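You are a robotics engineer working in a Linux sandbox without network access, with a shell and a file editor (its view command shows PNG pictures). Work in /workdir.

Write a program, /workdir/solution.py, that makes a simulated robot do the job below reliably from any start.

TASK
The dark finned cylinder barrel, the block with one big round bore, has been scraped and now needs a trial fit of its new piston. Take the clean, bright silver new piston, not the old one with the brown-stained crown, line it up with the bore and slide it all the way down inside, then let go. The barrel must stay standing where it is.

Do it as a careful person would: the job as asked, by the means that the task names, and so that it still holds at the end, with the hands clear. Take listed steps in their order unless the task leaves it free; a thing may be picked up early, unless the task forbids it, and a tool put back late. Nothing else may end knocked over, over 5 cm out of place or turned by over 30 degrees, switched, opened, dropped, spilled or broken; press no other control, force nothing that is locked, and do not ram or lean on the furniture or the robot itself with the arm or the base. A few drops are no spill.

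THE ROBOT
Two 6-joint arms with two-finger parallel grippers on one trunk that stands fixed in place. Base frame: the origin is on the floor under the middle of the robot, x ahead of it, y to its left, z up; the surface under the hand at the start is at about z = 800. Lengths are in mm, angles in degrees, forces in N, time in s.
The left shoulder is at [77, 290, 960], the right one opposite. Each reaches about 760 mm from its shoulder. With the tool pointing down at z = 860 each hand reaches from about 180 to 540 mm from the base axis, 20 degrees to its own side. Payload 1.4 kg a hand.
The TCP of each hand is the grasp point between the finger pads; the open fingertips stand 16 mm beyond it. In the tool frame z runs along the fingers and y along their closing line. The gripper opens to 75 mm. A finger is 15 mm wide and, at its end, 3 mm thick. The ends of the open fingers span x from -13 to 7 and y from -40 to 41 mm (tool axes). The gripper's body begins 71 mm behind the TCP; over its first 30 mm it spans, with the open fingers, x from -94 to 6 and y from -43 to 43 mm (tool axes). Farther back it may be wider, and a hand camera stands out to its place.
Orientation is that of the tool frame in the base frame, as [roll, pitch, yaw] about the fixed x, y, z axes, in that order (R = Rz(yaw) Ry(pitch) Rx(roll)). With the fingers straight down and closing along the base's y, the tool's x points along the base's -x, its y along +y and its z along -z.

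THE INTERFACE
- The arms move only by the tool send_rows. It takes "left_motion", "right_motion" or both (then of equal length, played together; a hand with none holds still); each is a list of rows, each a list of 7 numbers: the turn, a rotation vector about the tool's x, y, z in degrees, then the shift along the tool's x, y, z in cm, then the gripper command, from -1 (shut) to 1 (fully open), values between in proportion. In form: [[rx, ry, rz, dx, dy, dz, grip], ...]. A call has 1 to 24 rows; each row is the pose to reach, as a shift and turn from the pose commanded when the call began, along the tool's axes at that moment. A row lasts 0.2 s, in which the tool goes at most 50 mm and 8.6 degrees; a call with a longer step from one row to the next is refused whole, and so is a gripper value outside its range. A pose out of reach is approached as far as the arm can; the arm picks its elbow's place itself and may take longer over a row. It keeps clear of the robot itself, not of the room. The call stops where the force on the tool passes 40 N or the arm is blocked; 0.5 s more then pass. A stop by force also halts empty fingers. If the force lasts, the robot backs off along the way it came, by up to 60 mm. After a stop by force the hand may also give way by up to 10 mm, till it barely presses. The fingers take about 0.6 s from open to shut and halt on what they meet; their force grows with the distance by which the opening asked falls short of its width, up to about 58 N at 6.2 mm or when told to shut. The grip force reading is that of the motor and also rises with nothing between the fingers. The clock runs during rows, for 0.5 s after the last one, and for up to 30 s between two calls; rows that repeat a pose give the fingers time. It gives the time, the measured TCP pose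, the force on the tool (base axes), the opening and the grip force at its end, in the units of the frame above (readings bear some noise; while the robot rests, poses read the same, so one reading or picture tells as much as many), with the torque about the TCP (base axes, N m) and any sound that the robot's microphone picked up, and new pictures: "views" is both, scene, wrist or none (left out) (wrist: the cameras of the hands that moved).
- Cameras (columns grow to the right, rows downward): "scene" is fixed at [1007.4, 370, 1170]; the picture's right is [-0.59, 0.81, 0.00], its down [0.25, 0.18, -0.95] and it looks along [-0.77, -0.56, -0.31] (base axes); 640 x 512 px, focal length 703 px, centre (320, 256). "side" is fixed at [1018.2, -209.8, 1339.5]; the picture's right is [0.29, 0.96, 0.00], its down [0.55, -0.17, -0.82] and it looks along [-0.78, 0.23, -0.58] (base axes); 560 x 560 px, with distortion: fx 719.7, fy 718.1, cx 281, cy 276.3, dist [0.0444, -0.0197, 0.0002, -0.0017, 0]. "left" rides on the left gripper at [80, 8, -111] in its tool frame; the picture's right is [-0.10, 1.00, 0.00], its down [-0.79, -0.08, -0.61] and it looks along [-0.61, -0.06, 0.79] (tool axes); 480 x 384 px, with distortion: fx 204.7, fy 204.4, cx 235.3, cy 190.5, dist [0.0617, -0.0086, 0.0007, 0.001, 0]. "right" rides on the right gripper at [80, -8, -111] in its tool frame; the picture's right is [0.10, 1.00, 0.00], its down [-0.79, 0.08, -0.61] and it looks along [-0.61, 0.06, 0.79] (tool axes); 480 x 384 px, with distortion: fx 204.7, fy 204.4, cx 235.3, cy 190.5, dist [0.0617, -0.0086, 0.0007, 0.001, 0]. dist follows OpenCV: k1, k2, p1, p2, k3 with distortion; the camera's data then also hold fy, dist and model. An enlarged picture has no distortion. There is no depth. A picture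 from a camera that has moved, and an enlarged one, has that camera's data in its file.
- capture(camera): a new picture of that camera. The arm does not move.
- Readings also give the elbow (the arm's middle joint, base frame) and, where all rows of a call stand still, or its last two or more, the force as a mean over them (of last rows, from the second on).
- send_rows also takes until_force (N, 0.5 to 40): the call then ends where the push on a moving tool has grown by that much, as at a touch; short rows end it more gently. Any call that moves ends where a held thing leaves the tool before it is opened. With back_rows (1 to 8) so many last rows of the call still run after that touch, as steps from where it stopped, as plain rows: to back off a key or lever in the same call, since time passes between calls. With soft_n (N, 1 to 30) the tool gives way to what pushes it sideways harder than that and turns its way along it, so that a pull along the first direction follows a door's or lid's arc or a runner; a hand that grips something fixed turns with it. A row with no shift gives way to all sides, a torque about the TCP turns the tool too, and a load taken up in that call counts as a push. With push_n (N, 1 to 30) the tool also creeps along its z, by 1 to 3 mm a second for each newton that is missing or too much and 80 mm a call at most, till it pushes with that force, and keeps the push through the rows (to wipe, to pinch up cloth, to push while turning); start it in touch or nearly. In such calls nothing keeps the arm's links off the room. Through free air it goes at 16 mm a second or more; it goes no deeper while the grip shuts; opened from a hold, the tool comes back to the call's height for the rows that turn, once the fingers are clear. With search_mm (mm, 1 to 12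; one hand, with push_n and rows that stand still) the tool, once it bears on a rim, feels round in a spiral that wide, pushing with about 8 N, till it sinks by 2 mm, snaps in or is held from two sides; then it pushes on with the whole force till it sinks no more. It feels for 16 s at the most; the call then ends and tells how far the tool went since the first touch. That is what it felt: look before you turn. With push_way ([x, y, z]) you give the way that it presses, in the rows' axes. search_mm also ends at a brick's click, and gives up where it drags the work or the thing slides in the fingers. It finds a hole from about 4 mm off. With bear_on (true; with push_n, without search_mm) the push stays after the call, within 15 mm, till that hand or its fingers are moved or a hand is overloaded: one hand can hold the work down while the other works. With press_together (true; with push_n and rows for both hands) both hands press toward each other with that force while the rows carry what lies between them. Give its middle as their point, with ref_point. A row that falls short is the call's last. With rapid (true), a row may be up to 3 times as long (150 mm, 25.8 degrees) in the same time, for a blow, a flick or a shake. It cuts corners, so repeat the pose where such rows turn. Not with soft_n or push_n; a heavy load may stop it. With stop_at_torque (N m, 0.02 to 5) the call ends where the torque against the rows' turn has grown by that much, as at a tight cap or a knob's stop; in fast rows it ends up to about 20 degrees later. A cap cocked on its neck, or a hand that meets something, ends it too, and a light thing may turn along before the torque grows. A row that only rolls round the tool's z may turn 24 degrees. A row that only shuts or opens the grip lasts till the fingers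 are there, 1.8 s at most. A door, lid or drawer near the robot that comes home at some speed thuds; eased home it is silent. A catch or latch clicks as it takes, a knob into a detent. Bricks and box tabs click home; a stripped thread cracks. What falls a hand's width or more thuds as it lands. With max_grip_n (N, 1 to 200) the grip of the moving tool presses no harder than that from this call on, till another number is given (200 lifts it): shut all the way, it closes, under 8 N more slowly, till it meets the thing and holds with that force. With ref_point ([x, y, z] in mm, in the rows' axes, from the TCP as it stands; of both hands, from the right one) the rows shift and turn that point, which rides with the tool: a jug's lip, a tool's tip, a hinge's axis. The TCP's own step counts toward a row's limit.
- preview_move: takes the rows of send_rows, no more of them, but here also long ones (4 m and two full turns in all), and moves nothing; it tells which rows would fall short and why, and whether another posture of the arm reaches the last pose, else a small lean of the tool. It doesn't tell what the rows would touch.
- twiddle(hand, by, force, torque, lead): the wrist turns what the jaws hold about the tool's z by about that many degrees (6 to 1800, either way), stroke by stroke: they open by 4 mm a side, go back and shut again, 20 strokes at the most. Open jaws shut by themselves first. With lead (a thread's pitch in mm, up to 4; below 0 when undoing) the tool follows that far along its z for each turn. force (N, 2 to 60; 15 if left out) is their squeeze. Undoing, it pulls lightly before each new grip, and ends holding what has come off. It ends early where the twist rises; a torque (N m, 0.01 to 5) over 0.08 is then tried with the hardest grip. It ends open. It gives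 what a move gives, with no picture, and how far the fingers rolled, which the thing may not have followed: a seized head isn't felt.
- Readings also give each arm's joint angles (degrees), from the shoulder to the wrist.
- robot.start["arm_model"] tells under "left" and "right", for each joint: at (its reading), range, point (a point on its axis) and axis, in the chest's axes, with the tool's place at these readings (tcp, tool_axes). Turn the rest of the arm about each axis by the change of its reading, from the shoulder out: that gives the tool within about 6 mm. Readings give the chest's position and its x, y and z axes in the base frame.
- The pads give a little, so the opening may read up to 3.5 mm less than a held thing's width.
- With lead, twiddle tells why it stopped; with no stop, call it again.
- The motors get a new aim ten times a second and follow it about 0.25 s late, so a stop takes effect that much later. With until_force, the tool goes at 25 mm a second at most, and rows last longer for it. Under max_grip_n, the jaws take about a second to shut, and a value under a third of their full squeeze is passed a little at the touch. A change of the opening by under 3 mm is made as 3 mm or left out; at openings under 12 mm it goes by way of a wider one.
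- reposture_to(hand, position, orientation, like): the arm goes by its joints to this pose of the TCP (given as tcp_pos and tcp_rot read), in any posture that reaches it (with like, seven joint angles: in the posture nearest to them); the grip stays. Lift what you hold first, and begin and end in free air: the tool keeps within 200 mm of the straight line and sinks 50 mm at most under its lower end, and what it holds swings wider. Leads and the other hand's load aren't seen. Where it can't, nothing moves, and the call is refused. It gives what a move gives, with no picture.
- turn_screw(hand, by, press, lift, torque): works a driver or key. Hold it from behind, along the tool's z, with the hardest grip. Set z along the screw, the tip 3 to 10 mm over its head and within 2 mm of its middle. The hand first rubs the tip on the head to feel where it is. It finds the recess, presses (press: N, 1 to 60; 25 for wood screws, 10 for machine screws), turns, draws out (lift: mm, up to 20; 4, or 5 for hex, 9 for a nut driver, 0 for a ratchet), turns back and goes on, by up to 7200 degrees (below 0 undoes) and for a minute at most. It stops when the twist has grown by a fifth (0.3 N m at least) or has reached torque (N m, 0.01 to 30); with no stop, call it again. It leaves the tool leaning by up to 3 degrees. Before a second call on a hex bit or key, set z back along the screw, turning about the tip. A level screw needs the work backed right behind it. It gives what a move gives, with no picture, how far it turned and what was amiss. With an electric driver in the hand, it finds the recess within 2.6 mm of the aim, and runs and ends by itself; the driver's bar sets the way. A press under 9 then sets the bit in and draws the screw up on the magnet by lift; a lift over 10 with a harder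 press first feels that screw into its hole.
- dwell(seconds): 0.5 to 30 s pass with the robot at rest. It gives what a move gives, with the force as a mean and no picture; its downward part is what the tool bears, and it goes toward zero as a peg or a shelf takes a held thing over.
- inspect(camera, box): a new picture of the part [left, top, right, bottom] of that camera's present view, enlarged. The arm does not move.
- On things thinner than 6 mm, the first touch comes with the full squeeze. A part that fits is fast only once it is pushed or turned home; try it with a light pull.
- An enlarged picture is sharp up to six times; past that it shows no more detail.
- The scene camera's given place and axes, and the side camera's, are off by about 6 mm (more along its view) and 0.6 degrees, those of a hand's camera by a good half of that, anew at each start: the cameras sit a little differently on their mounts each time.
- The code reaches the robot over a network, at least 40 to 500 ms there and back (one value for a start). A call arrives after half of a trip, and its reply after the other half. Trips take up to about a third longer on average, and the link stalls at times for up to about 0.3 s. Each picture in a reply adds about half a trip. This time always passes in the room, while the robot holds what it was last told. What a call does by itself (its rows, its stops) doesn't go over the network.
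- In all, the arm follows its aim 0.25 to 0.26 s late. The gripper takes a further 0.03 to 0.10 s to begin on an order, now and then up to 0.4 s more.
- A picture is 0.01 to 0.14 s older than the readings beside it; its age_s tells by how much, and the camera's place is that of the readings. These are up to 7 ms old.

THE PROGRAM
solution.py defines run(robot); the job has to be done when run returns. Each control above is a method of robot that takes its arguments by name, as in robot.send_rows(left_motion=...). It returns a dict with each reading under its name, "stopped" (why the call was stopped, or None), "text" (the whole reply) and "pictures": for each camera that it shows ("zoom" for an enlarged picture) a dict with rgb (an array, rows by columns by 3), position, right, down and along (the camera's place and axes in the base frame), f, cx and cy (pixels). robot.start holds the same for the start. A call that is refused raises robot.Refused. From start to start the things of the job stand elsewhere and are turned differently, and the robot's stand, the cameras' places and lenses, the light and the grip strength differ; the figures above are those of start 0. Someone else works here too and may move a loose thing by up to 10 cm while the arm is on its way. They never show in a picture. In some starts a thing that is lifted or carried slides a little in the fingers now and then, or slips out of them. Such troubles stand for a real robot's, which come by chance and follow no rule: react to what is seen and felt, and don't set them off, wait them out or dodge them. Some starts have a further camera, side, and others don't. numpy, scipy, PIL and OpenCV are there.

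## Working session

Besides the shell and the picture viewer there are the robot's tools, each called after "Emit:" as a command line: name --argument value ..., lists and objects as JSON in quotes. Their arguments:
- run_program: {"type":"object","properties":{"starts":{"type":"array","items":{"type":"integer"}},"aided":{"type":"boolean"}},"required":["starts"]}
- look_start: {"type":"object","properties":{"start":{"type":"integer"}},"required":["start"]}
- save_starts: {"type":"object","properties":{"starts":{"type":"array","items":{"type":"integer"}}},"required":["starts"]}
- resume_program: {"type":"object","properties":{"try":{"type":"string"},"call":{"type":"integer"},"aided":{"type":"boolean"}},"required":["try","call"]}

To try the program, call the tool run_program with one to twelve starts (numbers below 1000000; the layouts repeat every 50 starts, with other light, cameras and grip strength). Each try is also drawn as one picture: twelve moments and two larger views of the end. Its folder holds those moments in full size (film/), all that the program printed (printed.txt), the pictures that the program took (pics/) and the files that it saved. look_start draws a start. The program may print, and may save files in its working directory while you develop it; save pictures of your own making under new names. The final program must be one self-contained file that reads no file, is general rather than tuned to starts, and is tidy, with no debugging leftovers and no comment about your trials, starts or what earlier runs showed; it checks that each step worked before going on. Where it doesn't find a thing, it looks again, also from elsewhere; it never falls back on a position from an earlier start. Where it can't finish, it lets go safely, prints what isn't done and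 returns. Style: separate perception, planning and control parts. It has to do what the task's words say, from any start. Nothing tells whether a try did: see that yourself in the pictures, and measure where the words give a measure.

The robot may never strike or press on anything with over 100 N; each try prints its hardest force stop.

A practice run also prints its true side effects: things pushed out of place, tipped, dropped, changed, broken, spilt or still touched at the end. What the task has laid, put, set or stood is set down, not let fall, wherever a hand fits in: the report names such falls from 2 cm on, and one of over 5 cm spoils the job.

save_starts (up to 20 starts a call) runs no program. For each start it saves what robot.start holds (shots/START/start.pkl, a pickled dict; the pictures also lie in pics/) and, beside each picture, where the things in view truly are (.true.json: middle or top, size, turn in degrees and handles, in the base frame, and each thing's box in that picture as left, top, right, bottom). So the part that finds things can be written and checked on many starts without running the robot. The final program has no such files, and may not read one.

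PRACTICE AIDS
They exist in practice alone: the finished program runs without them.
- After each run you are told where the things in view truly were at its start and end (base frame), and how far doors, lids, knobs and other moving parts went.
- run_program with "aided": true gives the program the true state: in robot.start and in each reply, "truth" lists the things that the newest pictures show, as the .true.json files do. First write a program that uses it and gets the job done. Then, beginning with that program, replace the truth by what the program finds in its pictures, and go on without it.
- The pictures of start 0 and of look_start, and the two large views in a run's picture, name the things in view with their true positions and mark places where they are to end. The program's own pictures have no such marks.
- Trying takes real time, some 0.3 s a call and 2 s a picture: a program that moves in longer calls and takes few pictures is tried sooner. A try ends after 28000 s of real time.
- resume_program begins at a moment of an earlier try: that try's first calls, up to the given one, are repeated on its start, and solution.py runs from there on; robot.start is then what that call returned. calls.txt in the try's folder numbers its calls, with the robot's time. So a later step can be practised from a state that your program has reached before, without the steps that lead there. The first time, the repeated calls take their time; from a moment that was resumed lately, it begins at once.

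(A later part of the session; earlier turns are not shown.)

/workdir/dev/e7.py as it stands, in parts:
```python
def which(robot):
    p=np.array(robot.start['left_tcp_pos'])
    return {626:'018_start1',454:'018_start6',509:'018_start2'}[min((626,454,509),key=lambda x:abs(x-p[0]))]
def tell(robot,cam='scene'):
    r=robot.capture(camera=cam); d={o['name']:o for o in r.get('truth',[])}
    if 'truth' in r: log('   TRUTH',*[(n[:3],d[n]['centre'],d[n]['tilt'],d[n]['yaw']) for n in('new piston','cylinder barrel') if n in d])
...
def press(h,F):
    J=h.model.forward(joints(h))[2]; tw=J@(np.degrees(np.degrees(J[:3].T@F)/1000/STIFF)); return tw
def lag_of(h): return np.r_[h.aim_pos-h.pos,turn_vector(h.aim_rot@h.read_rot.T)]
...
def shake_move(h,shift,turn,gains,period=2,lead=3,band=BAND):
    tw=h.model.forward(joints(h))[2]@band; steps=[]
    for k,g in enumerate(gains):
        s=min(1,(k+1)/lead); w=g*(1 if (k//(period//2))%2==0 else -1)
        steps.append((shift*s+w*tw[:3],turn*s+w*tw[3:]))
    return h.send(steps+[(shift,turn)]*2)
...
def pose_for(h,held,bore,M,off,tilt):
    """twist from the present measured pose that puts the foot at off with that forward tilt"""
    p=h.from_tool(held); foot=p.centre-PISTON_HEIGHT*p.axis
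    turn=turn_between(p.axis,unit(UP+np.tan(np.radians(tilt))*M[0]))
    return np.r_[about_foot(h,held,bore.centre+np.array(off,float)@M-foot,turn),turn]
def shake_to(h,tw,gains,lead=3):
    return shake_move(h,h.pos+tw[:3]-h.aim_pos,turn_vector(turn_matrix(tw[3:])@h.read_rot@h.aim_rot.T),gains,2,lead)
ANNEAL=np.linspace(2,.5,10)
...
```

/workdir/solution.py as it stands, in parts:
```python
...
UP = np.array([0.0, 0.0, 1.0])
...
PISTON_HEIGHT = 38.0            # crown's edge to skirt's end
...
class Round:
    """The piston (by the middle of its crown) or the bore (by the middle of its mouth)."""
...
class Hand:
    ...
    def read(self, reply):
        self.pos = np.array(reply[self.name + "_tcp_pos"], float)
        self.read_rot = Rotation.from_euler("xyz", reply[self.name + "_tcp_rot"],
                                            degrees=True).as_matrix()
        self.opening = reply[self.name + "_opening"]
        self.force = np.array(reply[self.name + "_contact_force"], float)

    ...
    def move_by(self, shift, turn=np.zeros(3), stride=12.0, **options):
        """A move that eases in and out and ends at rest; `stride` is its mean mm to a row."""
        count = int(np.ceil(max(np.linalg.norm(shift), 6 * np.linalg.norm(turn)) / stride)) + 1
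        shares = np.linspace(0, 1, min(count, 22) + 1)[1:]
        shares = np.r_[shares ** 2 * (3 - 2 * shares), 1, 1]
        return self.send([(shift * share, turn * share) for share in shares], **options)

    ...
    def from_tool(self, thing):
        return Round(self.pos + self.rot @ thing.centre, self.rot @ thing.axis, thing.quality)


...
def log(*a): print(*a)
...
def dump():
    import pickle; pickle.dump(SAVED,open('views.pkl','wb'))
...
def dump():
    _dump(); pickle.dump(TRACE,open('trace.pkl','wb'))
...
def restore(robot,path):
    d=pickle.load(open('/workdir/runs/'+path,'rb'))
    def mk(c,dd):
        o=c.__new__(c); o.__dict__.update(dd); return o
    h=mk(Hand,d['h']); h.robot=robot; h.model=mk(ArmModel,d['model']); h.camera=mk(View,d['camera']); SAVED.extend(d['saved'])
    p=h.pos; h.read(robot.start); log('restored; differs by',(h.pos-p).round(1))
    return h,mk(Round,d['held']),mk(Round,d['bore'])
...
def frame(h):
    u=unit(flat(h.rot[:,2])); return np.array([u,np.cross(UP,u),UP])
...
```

Emit:
resume_program --try "018_start6" --call 31 --aided true

```text
start 6: the program ran to its end; ended at 79 s after 18 calls; force stops 0; side effects: new piston is still touched; picture: runs/028_start6/film.png
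truly, at the start (base frame, mm): new piston middle [414.0, -158.0, 820.0], turned 162.0 degrees; cylinder bore top [454.0, 41.0, 800.0], turned -12.0 degrees; dowel pin middle [418.0, 41.0, 888.0], turned -42.0 degrees; cylinder barrel middle [462.0, 47.0, 844.0], turned -42.0 degrees; dowel pin middle [490.0, 41.0, 888.0], turned -42.0 degrees; air filter box middle [684.0, 288.0, 843.0], turned -90.0 degrees
truly, at the end (base frame, mm): new piston middle [454.0, 41.0, 907.0], turned -179.0 degrees; cylinder bore top [454.0, 41.0, 800.0], turned -12.0 degrees; dowel pin middle [418.0, 41.0, 888.0], turned -42.0 degrees; dowel pin middle [490.0, 41.0, 888.0], turned -42.0 degrees; cylinder barrel middle [462.0, 47.0, 844.0], turned -42.0 degrees; air filter box middle [684.0, 288.0, 843.0], turned -90.0 degrees; petrol bottle middle [782.0, -121.0, 843.0], turned 149.0 degrees; bottle cap middle [847.0, -12.0, 843.0], turned 149.0 degrees; pliers middle [870.0, 170.0, 808.0], turned 38.0 degrees
restored; differs by [ 0.2  0.2 -0.7]
fit off uvz [ 4.25 -1.12 25.64] tilt [-0.9 -0.4] q 0.66 0.87 bore [454.   32.9 899.9] held [-10.3  -0.1   5.3] F [-0. -0. -1.] 0.3
hover SEEN off [-3.5 -1.3 15.2] tilt [3.5 0.1] q 0.66 0.84 bore moved [ 0.2  0.4 -0.6] held [-10.1  -0.1   5. ] [-40.4  -0. ]
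hover SEEN off [-1.3 -0.6 15. ] tilt [3.7 0.2] q 0.67 0.84 bore moved [ 0.3 -0.2 -0.2] held [-10.2  -0.    5.2] [-40.5  -0. ]
hover SEEN off [-3.   0.4  6.3] tilt [3.7 0.2] q 0.65 0.71 bore moved [ 0.  -0.7  0.1] held [-10.2  -0.1   5.1] [-40.5  -0. ]
hover SEEN off [-2.1 -0.3  7.2] tilt [3.5 0.1] q 0.66 0.74 bore moved [-0.1 -0.7 -0. ] held [-10.2  -0.1   5.2] [-40.5  -0. ]
checkpoint c t 68.3
lag [ 4.01 -0.27  7.42] [-0.06 -1.55  0.11]
land t 71.4 off [-4.5 -0.3 -0.8] tilt [3.9 0.1] aim [-2.  -0.3  1.3] [3.3 0.1] F [-1.  0. -0.]
scrub t 74.8 off [-1.8  0.8 -1.2] tilt [ 3.9 -0.1] aim [ 0.9 -0.3  1.4] [3.3 0. ] F [-2.  1. -2.]
right t 78.2 off [-0.7  0.4 -1.1] tilt [ 0.2 -0. ] aim [ 0.9 -0.3  0.4] [-0.2  0.1] F [0. 0. 0.]
down SEEN off [-0.5 -0.1 -0.6] tilt [0.3 0. ] q 0.67 held [-10.3  -0.1   5.3] [-40.6  -0. ]
   TRUTH ('new', [454.0, 41.0, 907.0], 1, -179.0) ('cyl', [462.0, 47.0, 844.0], 0, -42.0)
checkpoint d t 78.2
in SEEN off [-0.5 -0.1 -0.6] tilt [0.2 0. ] q 0.66 held [-10.3  -0.1   5.3] [-40.5  -0. ]
   TRUTH ('new', [454.0, 41.0, 907.0], 1, -179.0) ('cyl', [462.0, 47.0, 844.0], 0, -42.0)
```

```bash
cd /workdir && cat >> dev/e7.py <<'E'
def foot_off(h,held,bore,M):
    p=h.from_tool(held); return M@(p.centre-PISTON_HEIGHT*p.axis-bore.centre),np.degrees(M@p.axis)[:2]
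def quiet(f,*a):
    global log; l=log; log=lambda *a:None
    try: return f(*a)
    finally: log=l
def trials(robot,variants,errs):
    h,held,bore=restore(robot,which(robot)+'/ck_a.pkl'); M=frame(h); Z=np.zeros(3)
    h.move_by(Z); shake_move(h,Z,Z,ANNEAL); lag=lag_of(h)
    held,bore,pis,off=quiet(measure,h,held,bore); held,bore,lag=quiet(hover,h,held,bore,M,[-2,0,15],3,lag,1.5,1)
    for name,seq in variants.items():
      for e in errs:
        held,bore,lag=quiet(hover,h,held,bore,M,[-2,0,8],seq[0][1],lag,.99,1); out=''; b=Round(bore.centre+np.r_[e,0]@M,UP)
        for u,tilt,F,n,g in seq:
            shake_to(h,pose_for(h,held,b,M,[u,0,0],tilt)+lag+press(h,-F*UP),np.r_[np.full(n,g),.7*g,.45*g],max(3,n-2)); off,t=foot_off(h,held,bore,M)
            out+=f' | {off[0]:.1f} {off[1]:.1f} {off[2]:.1f} t{t[0]:.1f}'
            if off[2]<-3.5: break
        log(name,e,'IN ' if off[2]<-3.5 else 'OUT',out,'held',held.centre.round(1),np.degrees(held.axis[0]).round(1))
        shake_to(h,pose_for(h,held,bore,M,[off[0],off[1],10],min(t[0],1))+lag,np.r_[np.full(8,1.5),1,.7],6)
    tell(robot)
E
cat > dev/m17.py <<'E'
def run(robot):
  try:
    trials(robot,{'A':[(-2,3.5,1.5,6,1.3),(1,3.5,2,8,1.3),(1,2,2,8,1.3),(1,1,2,8,1.3),(0,0,2,6,1.3)],
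                  'B':[(-2,2.5,2,6,1.),(1.5,2.2,2.5,12,1.),(1.5,1.2,2.5,8,1.),(0,0,2.5,6,1.)]},[(0,0),(1,0),(-1,0),(0,1.2),(0,-1.2)])
  finally: dump()
E
cat src/*.py dev/e[4-7].py dev/m17.py > solution.py
```

```text
(no output)
```

Emit:
resume_program --try "018_start2" --call 25 --aided true

```text
start 2: the program ran to its end; ended at 257 s after 78 calls; force stops 0; side effects: new piston is still touched; picture: runs/029_start2/film.png
truly, at the start (base frame, mm): new piston middle [427.0, 57.0, 820.0], turned -120.0 degrees; dowel pin middle [494.0, 156.0, 888.0], turned -157.0 degrees; dowel pin middle [524.0, 220.0, 888.0], turned -157.0 degrees; cylinder barrel middle [511.0, 178.0, 844.0], turned -157.0 degrees; air filter box middle [684.0, 388.0, 843.0], turned -90.0 degrees
truly, at the end (base frame, mm): new piston middle [510.0, 188.0, 917.0], turned -101.0 degrees; cylinder bore top [509.0, 188.0, 800.0], turned -126.0 degrees; dowel pin middle [494.0, 156.0, 888.0], turned -156.0 degrees; dowel pin middle [523.0, 221.0, 888.0], turned -156.0 degrees; cylinder barrel middle [511.0, 179.0, 844.0], turned -156.0 degrees; air filter box middle [684.0, 388.0, 843.0], turned -90.0 degrees; petrol bottle middle [782.0, -21.0, 843.0], turned 149.0 degrees; bottle cap middle [847.0, 88.0, 843.0], turned 149.0 degrees; pliers middle [870.0, 270.0, 808.0], turned 38.0 degrees; pipe-handled hammer middle [796.0, 455.0, 813.0], turned -96.0 degrees
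restored; differs by [-0.5  0.   0.2]
A (0, 0) OUT  | -2.3 -0.6 -0.3 t3.5 | -1.5 -0.5 -0.6 t3.8 | -0.9 0.0 -0.6 t2.6 | -0.4 -0.3 -0.7 t1.6 | -0.4 -0.8 -0.6 t0.4 held [-3.   0.1  4.3] -41.6
A (1, 0) OUT  | -2.2 0.2 -0.5 t3.8 | -1.4 0.5 -0.5 t4.1 | -0.2 -0.3 -0.9 t2.6 | -0.2 -0.0 -0.8 t1.6 | -0.3 -0.1 -0.6 t0.4 held [-3.1  0.1  4.3] -41.6
A (-1, 0) OUT  | -3.6 -1.0 -0.5 t3.5 | -2.1 -0.4 -0.5 t3.7 | -1.6 -0.4 -0.6 t2.2 | -1.2 -0.2 -0.5 t1.2 | -1.3 -1.4 -0.4 t0.2 held [-3.   0.1  4.3] -41.7
A (0, 1.2) OUT  | -3.3 -0.1 -0.0 t3.5 | -2.0 0.4 -0.3 t4.1 | -0.7 -0.7 -0.7 t2.4 | -0.3 -0.0 -0.4 t1.1 | -0.5 -0.3 -0.2 t0.2 held [-3.   0.   4.4] -41.7
A (0, -1.2) IN   | -4.7 -2.1 0.4 t3.8 | -0.4 -0.9 0.2 t3.8 | 0.2 -0.9 -3.3 t2.3 | -0.0 -0.7 -4.6 t1.4 held [-3.1  0.   4.4] -41.7
B (0, 0) OUT  | -4.4 0.1 -0.4 t3.0 | -2.7 0.7 -0.6 t3.0 | -1.3 -0.8 -0.7 t1.8 | -1.3 -0.4 -0.5 t0.2 held [-3.1  0.1  4.4] -41.8
B (1, 0) IN   | -5.0 -0.5 -0.5 t3.4 | -0.9 0.3 -1.4 t2.9 | -0.7 -1.0 -4.5 t2.4 held [-3.1  0.1  4.4] -41.8
B (-1, 0) OUT  | -4.7 1.2 -0.6 t3.0 | -2.9 1.3 -0.6 t2.9 | -2.1 0.1 -0.7 t1.7 | -1.8 0.1 -0.6 t0.5 held [-3.1  0.   4.4] -41.7
B (0, 1.2) OUT  | -3.6 1.7 -0.2 t3.1 | -1.6 1.7 -0.3 t3.0 | -1.3 1.3 -0.6 t1.9 | -1.6 1.1 -0.5 t0.6 held [-3.1  0.1  4.3] -41.8
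B (0, -1.2) IN   | -2.5 -1.8 -0.7 t2.8 | -0.7 -0.7 -3.4 t2.9 | -0.9 -0.8 -4.2 t2.0 held [-3.   0.1  4.4] -41.9
   TRUTH ('new', [510.0, 188.0, 917.0], 1, -101.0) ('cyl', [511.0, 179.0, 844.0], 0, -156.0)
```

```bash
cd /workdir && cat $(ls -d runs/* | tail -1)/printed.txt | cut -c1-200 | head -5
```

```text
restored; differs by [-0.5  0.   0.2]
A (0, 0) OUT  | -2.3 -0.6 -0.3 t3.5 | -1.5 -0.5 -0.6 t3.8 | -0.9 0.0 -0.6 t2.6 | -0.4 -0.3 -0.7 t1.6 | -0.4 -0.8 -0.6 t0.4 held [-3.   0.1  4.3] -41.6
A (1, 0) OUT  | -2.2 0.2 -0.5 t3.8 | -1.4 0.5 -0.5 t4.1 | -0.2 -0.3 -0.9 t2.6 | -0.2 -0.0 -0.8 t1.6 | -0.3 -0.1 -0.6 t0.4 held [-3.1  0.1  4.3] -41.6
A (-1, 0) OUT  | -3.6 -1.0 -0.5 t3.5 | -2.1 -0.4 -0.5 t3.7 | -1.6 -0.4 -0.6 t2.2 | -1.2 -0.2 -0.5 t1.2 | -1.3 -1.4 -0.4 t0.2 held [-3.   0.1  4.3] -41.7
A (0, 1.2) OUT  | -3.3 -0.1 -0.0 t3.5 | -2.0 0.4 -0.3 t4.1 | -0.7 -0.7 -0.7 t2.4 | -0.3 -0.0 -0.4 t1.1 | -0.5 -0.3 -0.2 t0.2 held [-3.   0.   4.4] -41.7
```

```bash
cd /workdir && python - <<'E'
s=open('dev/e7.py').read()
s=s.replace("""            if off[2]<-3.5: break
        log(name""","""            if off[2]<-2.3 or off[0]>2: break
        if off[0]<=2:
            shake_to(h,pose_for(h,held,b,M,[off[0],off[1],off[2]],0)+lag+press(h,-1*UP),np.r_[np.full(6,g),.7*g,.45*g],4); off,t=foot_off(h,held,bore,M)
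            out+=f' || {off[0]:.1f} {off[1]:.1f} {off[2]:.1f} t{t[0]:.1f}'
        log(name""")
open('dev/e7.py','w').write(s)
E
cat > dev/m17.py <<'E'
def run(robot):
  try:
    trials(robot,{'C':[(-2,3.2,1.3,5,1.3)]+[(u,t,1.8,5,1.3) for u,t in((.5,3),(2,2.6),(3.5,2.2),(5,1.8),(6.5,1.4))]},[(0,0),(1,0),(-1,0),(0,1.2),(0,-1.2),(.8,1),(0,2)])
  finally: dump()
E
cat src/*.py dev/e[4-7].py dev/m17.py > solution.py
```

```text
(no output)
```

Emit:
resume_program --try "018_start2" --call 25

```text
start 2: the program ran to its end; ended at 230 s after 75 calls; force stops 0; side effects: new piston is still touched; picture: runs/030_start2/film.png
truly, at the start (base frame, mm): new piston middle [427.0, 57.0, 820.0], turned -120.0 degrees; dowel pin middle [494.0, 156.0, 888.0], turned -157.0 degrees; dowel pin middle [524.0, 220.0, 888.0], turned -157.0 degrees; cylinder barrel middle [511.0, 178.0, 844.0], turned -157.0 degrees; air filter box middle [684.0, 388.0, 843.0], turned -90.0 degrees
truly, at the end (base frame, mm): new piston middle [511.0, 190.0, 918.0], turned -101.0 degrees; cylinder bore top [509.0, 188.0, 800.0], turned -127.0 degrees; dowel pin middle [524.0, 220.0, 888.0], turned -157.0 degrees; dowel pin middle [494.0, 156.0, 888.0], turned -157.0 degrees; cylinder barrel middle [511.0, 178.0, 844.0], turned -157.0 degrees; air filter box middle [684.0, 388.0, 843.0], turned -90.0 degrees; petrol bottle middle [782.0, -21.0, 843.0], turned 149.0 degrees; bottle cap middle [847.0, 88.0, 843.0], turned 149.0 degrees; pliers middle [870.0, 270.0, 808.0], turned 38.0 degrees; pipe-handled hammer middle [796.0, 455.0, 813.0], turned -96.0 degrees
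restored; differs by [-0.5  0.   0.2]
C (0, 0) OUT  | -2.1 0.1 -0.2 t3.0 | -0.9 0.5 -0.6 t3.2 | -0.4 0.4 -0.7 t3.2 | -0.2 -0.5 -0.6 t3.2 | -0.2 -0.1 -0.6 t3.2 | -0.2 0.2 -0.8 t2.7 || -0.2 0.1 -0.2 t-0.1 held [-3.1  0.1  4.4] -41.6
C (1, 0) OUT  | -2.3 -0.7 -0.2 t3.4 | -0.9 0.2 -0.1 t3.4 | -0.3 0.0 -0.4 t3.4 | -0.3 -0.6 -0.4 t2.9 | -0.2 -0.2 -0.5 t2.9 | -0.0 0.1 -0.4 t2.7 || -0.2 -0.2 -0.5 t0.1 held [-3.   0.1  4.4] -41.7
C (-1, 0) OUT  | -3.9 -0.4 -0.2 t3.5 | -0.4 0.0 0.1 t3.0 | -0.2 -0.1 -0.1 t2.8 | 0.0 -0.1 -0.1 t2.7 | 0.2 0.2 -0.2 t2.6 | 0.2 0.5 -0.4 t2.4 || -0.0 1.1 -0.3 t-0.3 held [-3.   0.1  4.3] -41.7
C (0, 1.2) OUT  | -2.0 1.2 -0.4 t3.2 | -1.6 -0.1 -0.4 t3.4 | -0.7 0.2 -0.7 t3.0 | -0.0 1.0 -0.9 t2.7 | 0.0 1.0 -1.0 t3.0 | 0.1 0.8 -1.0 t2.7 || -0.1 0.7 -0.4 t0.0 held [-3.1  0.   4.4] -41.7
C (0, -1.2) OUT  | -3.2 -1.1 -0.0 t3.4 | -1.3 -1.0 -0.6 t3.1 | -0.5 -1.3 -0.5 t3.0 | -0.3 -0.8 -0.7 t3.0 | -0.2 -0.5 -0.7 t3.0 | -0.1 -0.5 -0.6 t2.8 || -0.5 -1.3 -1.1 t0.2 held [-3.   0.1  4.3] -41.9
C (0.8, 1) IN   | -2.8 -0.4 -0.7 t3.5 | -0.8 0.4 -1.3 t3.4 | -0.6 -0.2 -1.4 t3.4 | -0.4 0.3 -1.5 t3.3 | -0.4 0.5 -2.8 t2.9 || -0.5 0.5 -5.5 t0.5 held [-3.1  0.   4.3] -41.9
C (0, 2) OUT  | -2.9 1.1 -0.1 t3.2 | -1.3 0.7 -0.6 t3.4 | -1.0 0.6 -0.7 t2.9 | -0.6 0.2 -0.6 t2.8 | -0.4 0.5 -0.6 t2.9 | -0.3 0.6 -0.8 t2.7 || -0.3 0.5 -0.3 t-0.0 held [-3.   0.1  4.3] -41.9
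```

Emit:
resume_program --try "018_start6" --call 31

```text
start 6: the program ran to its end; ended at 204 s after 69 calls; force stops 0; side effects: new piston is still touched; picture: runs/031_start6/film.png
truly, at the start (base frame, mm): new piston middle [414.0, -158.0, 820.0], turned 162.0 degrees; cylinder bore top [454.0, 41.0, 800.0], turned -12.0 degrees; dowel pin middle [418.0, 41.0, 888.0], turned -42.0 degrees; cylinder barrel middle [462.0, 47.0, 844.0], turned -42.0 degrees; dowel pin middle [490.0, 41.0, 888.0], turned -42.0 degrees; air filter box middle [684.0, 288.0, 843.0], turned -90.0 degrees
truly, at the end (base frame, mm): new piston middle [454.0, 43.0, 917.0], turned 179.0 degrees; cylinder bore top [454.0, 41.0, 800.0], turned -12.0 degrees; dowel pin middle [418.0, 41.0, 888.0], turned -42.0 degrees; dowel pin middle [490.0, 41.0, 888.0], turned -42.0 degrees; cylinder barrel middle [462.0, 47.0, 844.0], turned -42.0 degrees; air filter box middle [684.0, 288.0, 843.0], turned -90.0 degrees; petrol bottle middle [782.0, -121.0, 843.0], turned 149.0 degrees; bottle cap middle [847.0, -12.0, 843.0], turned 149.0 degrees
restored; differs by [ 0.2  0.2 -0.7]
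C (0, 0) IN   | -3.3 0.4 -0.8 t3.4 | -2.8 1.0 -0.9 t3.5 | -1.8 0.7 -1.1 t3.3 | -0.9 -0.7 -1.4 t3.0 | -0.4 -0.3 -3.2 t2.9 || -0.7 -0.5 -5.0 t0.1 held [-10.2  -0.    5.1] -40.5
C (1, 0) IN   | -3.3 0.9 -0.9 t3.6 | -1.3 0.6 -1.5 t3.6 | -0.5 -0.1 -1.8 t3.4 | -0.3 0.8 -1.7 t3.1 | -0.3 0.5 -1.8 t3.0 | -0.0 1.1 -2.2 t2.8 || -0.4 0.9 -4.7 t0.4 held [-10.2  -0.    5.1] -40.5
C (-1, 0) IN   | -5.9 1.1 -0.9 t3.8 | -2.3 0.4 -1.1 t3.3 | -1.0 0.4 -1.4 t3.0 | -0.4 0.5 -1.4 t2.7 | -0.2 0.7 -1.9 t2.7 | -0.2 0.8 -4.1 t2.8 || -0.8 0.9 -6.0 t0.1 held [-10.2  -0.    5.1] -40.8
C (0, 1.2) IN   | -3.7 0.2 -1.0 t3.4 | -1.8 -0.1 -1.1 t3.5 | -0.7 1.3 -2.5 t3.2 || -0.8 1.1 -4.3 t-0.0 held [-10.2  -0.    5.2] -40.8
C (0, -1.2) IN   | -4.1 -0.1 -1.1 t3.6 | -2.7 -1.4 -1.1 t3.4 | -0.9 -0.8 -2.6 t3.2 || -1.2 -0.7 -5.0 t0.3 held [-10.2  -0.1   5.1] -40.8
C (0.8, 1) OUT  | -3.3 0.2 -0.9 t3.8 | -0.4 0.5 -1.3 t3.5 | -0.4 0.1 -1.3 t3.3 | -0.4 0.1 -1.5 t3.0 | -0.2 0.6 -1.5 t3.1 | -0.4 1.5 -1.4 t2.9 || -0.4 1.6 -0.6 t-0.0 held [-10.2  -0.1   5.2] -40.9
C (0, 2) OUT  | -2.2 1.9 -0.3 t3.2 | -1.7 2.2 -0.3 t3.3 | -0.9 1.7 -0.6 t3.2 | -0.4 1.1 -0.7 t2.9 | -0.2 1.7 -0.8 t2.7 | -0.1 1.4 -1.0 t2.5 || -0.5 2.0 -0.1 t0.0 held [-10.2  -0.    5.2] -41.0
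```

Emit:
resume_program --try "018_start1" --call 26

```text
start 1: the program ran to its end; ended at 216 s after 63 calls; force stops 0; side effects: new piston is still touched; picture: runs/032_start1/film.png
truly, at the start (base frame, mm): new piston middle [494.0, -30.0, 820.0], turned -72.0 degrees; cylinder bore top [626.0, 151.0, 800.0], turned -119.0 degrees; dowel pin middle [616.0, 117.0, 888.0], turned -149.0 degrees; dowel pin middle [636.0, 185.0, 888.0], turned -148.0 degrees; cylinder barrel middle [629.0, 142.0, 844.0], turned -149.0 degrees; air filter box middle [734.0, 338.0, 843.0], turned -90.0 degrees
truly, at the end (base frame, mm): new piston middle [624.0, 155.0, 917.0], turned -47.0 degrees; cylinder bore top [623.0, 154.0, 800.0], turned -114.0 degrees; dowel pin middle [631.0, 189.0, 888.0], turned -144.0 degrees; dowel pin middle [616.0, 119.0, 888.0], turned -144.0 degrees; cylinder barrel middle [627.0, 145.0, 844.0], turned -144.0 degrees; air filter box middle [734.0, 338.0, 843.0], turned -90.0 degrees; bottle cap middle [897.0, 38.0, 843.0], turned 149.0 degrees; pressure plate middle [684.0, 445.0, 812.0], turned -90.0 degrees; pliers middle [920.0, 220.0, 808.0], turned 38.0 degrees; petrol bottle middle [832.0, -71.0, 843.0], turned 149.0 degrees; pipe-handled hammer middle [846.0, 405.0, 813.0], turned -96.0 degrees; large spanner middle [650.0, 525.0, 804.0], turned 144.0 degrees
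restored; differs by [-0.3  0.1 -0.2]
C (0, 0) IN   | -3.9 -0.1 -1.0 t4.0 | -2.0 -0.4 -1.8 t3.4 | -0.6 -0.3 -3.5 t3.4 || -0.7 -0.6 -8.7 t0.5 held [-4.3 -0.1  5.1] -44.3
C (1, 0) OUT  | -2.8 -1.5 -0.4 t4.0 | -1.5 -1.1 -1.0 t3.9 | -0.7 0.1 -1.4 t3.3 | -0.6 0.3 -1.4 t3.4 | -0.6 0.5 -1.3 t3.2 | -0.4 -0.2 -1.5 t3.3 || -0.7 0.2 -0.6 t0.4 held [-4.2 -0.   5. ] -44.3
C (-1, 0) IN   | -2.1 -0.5 -0.7 t3.1 | -1.7 0.0 -1.7 t3.8 | -1.0 -0.4 -2.7 t2.9 || -0.9 -0.1 -5.7 t0.2 held [-4.3 -0.1  5.1] -44.4
C (0, 1.2) OUT  | -1.8 1.1 -0.6 t3.2 | -1.2 1.7 -1.1 t3.2 | -0.9 0.1 -1.2 t3.2 | -0.4 1.1 -1.5 t2.9 | -0.2 0.6 -1.4 t3.0 | -0.0 1.8 -1.8 t3.0 || -0.6 2.3 -0.7 t0.1 held [-4.3 -0.1  5. ] -44.4
C (0, -1.2) IN   | -2.3 -0.1 -1.3 t3.7 | -0.9 -0.8 -4.0 t3.5 || -1.2 -1.4 -10.1 t0.2 held [-4.3 -0.   5. ] -44.4
C (0.8, 1) IN   | -1.4 0.6 -1.0 t3.4 | -1.3 0.4 -1.6 t3.6 | -0.8 0.1 -5.0 t3.9 || -1.2 0.6 -10.5 t0.5 held [-4.3 -0.1  5. ] -44.4
C (0, 2) IN   | -2.2 2.3 -0.9 t3.5 | -2.2 2.0 -1.0 t3.5 | -1.6 1.1 -1.0 t3.4 | -0.3 0.6 -1.6 t3.0 | -0.1 1.0 -1.5 t3.1 | -0.1 0.6 -1.6 t2.9 || -0.8 1.0 -8.5 t0.7 held [-4.3 -0.1  5. ] -44.4
```

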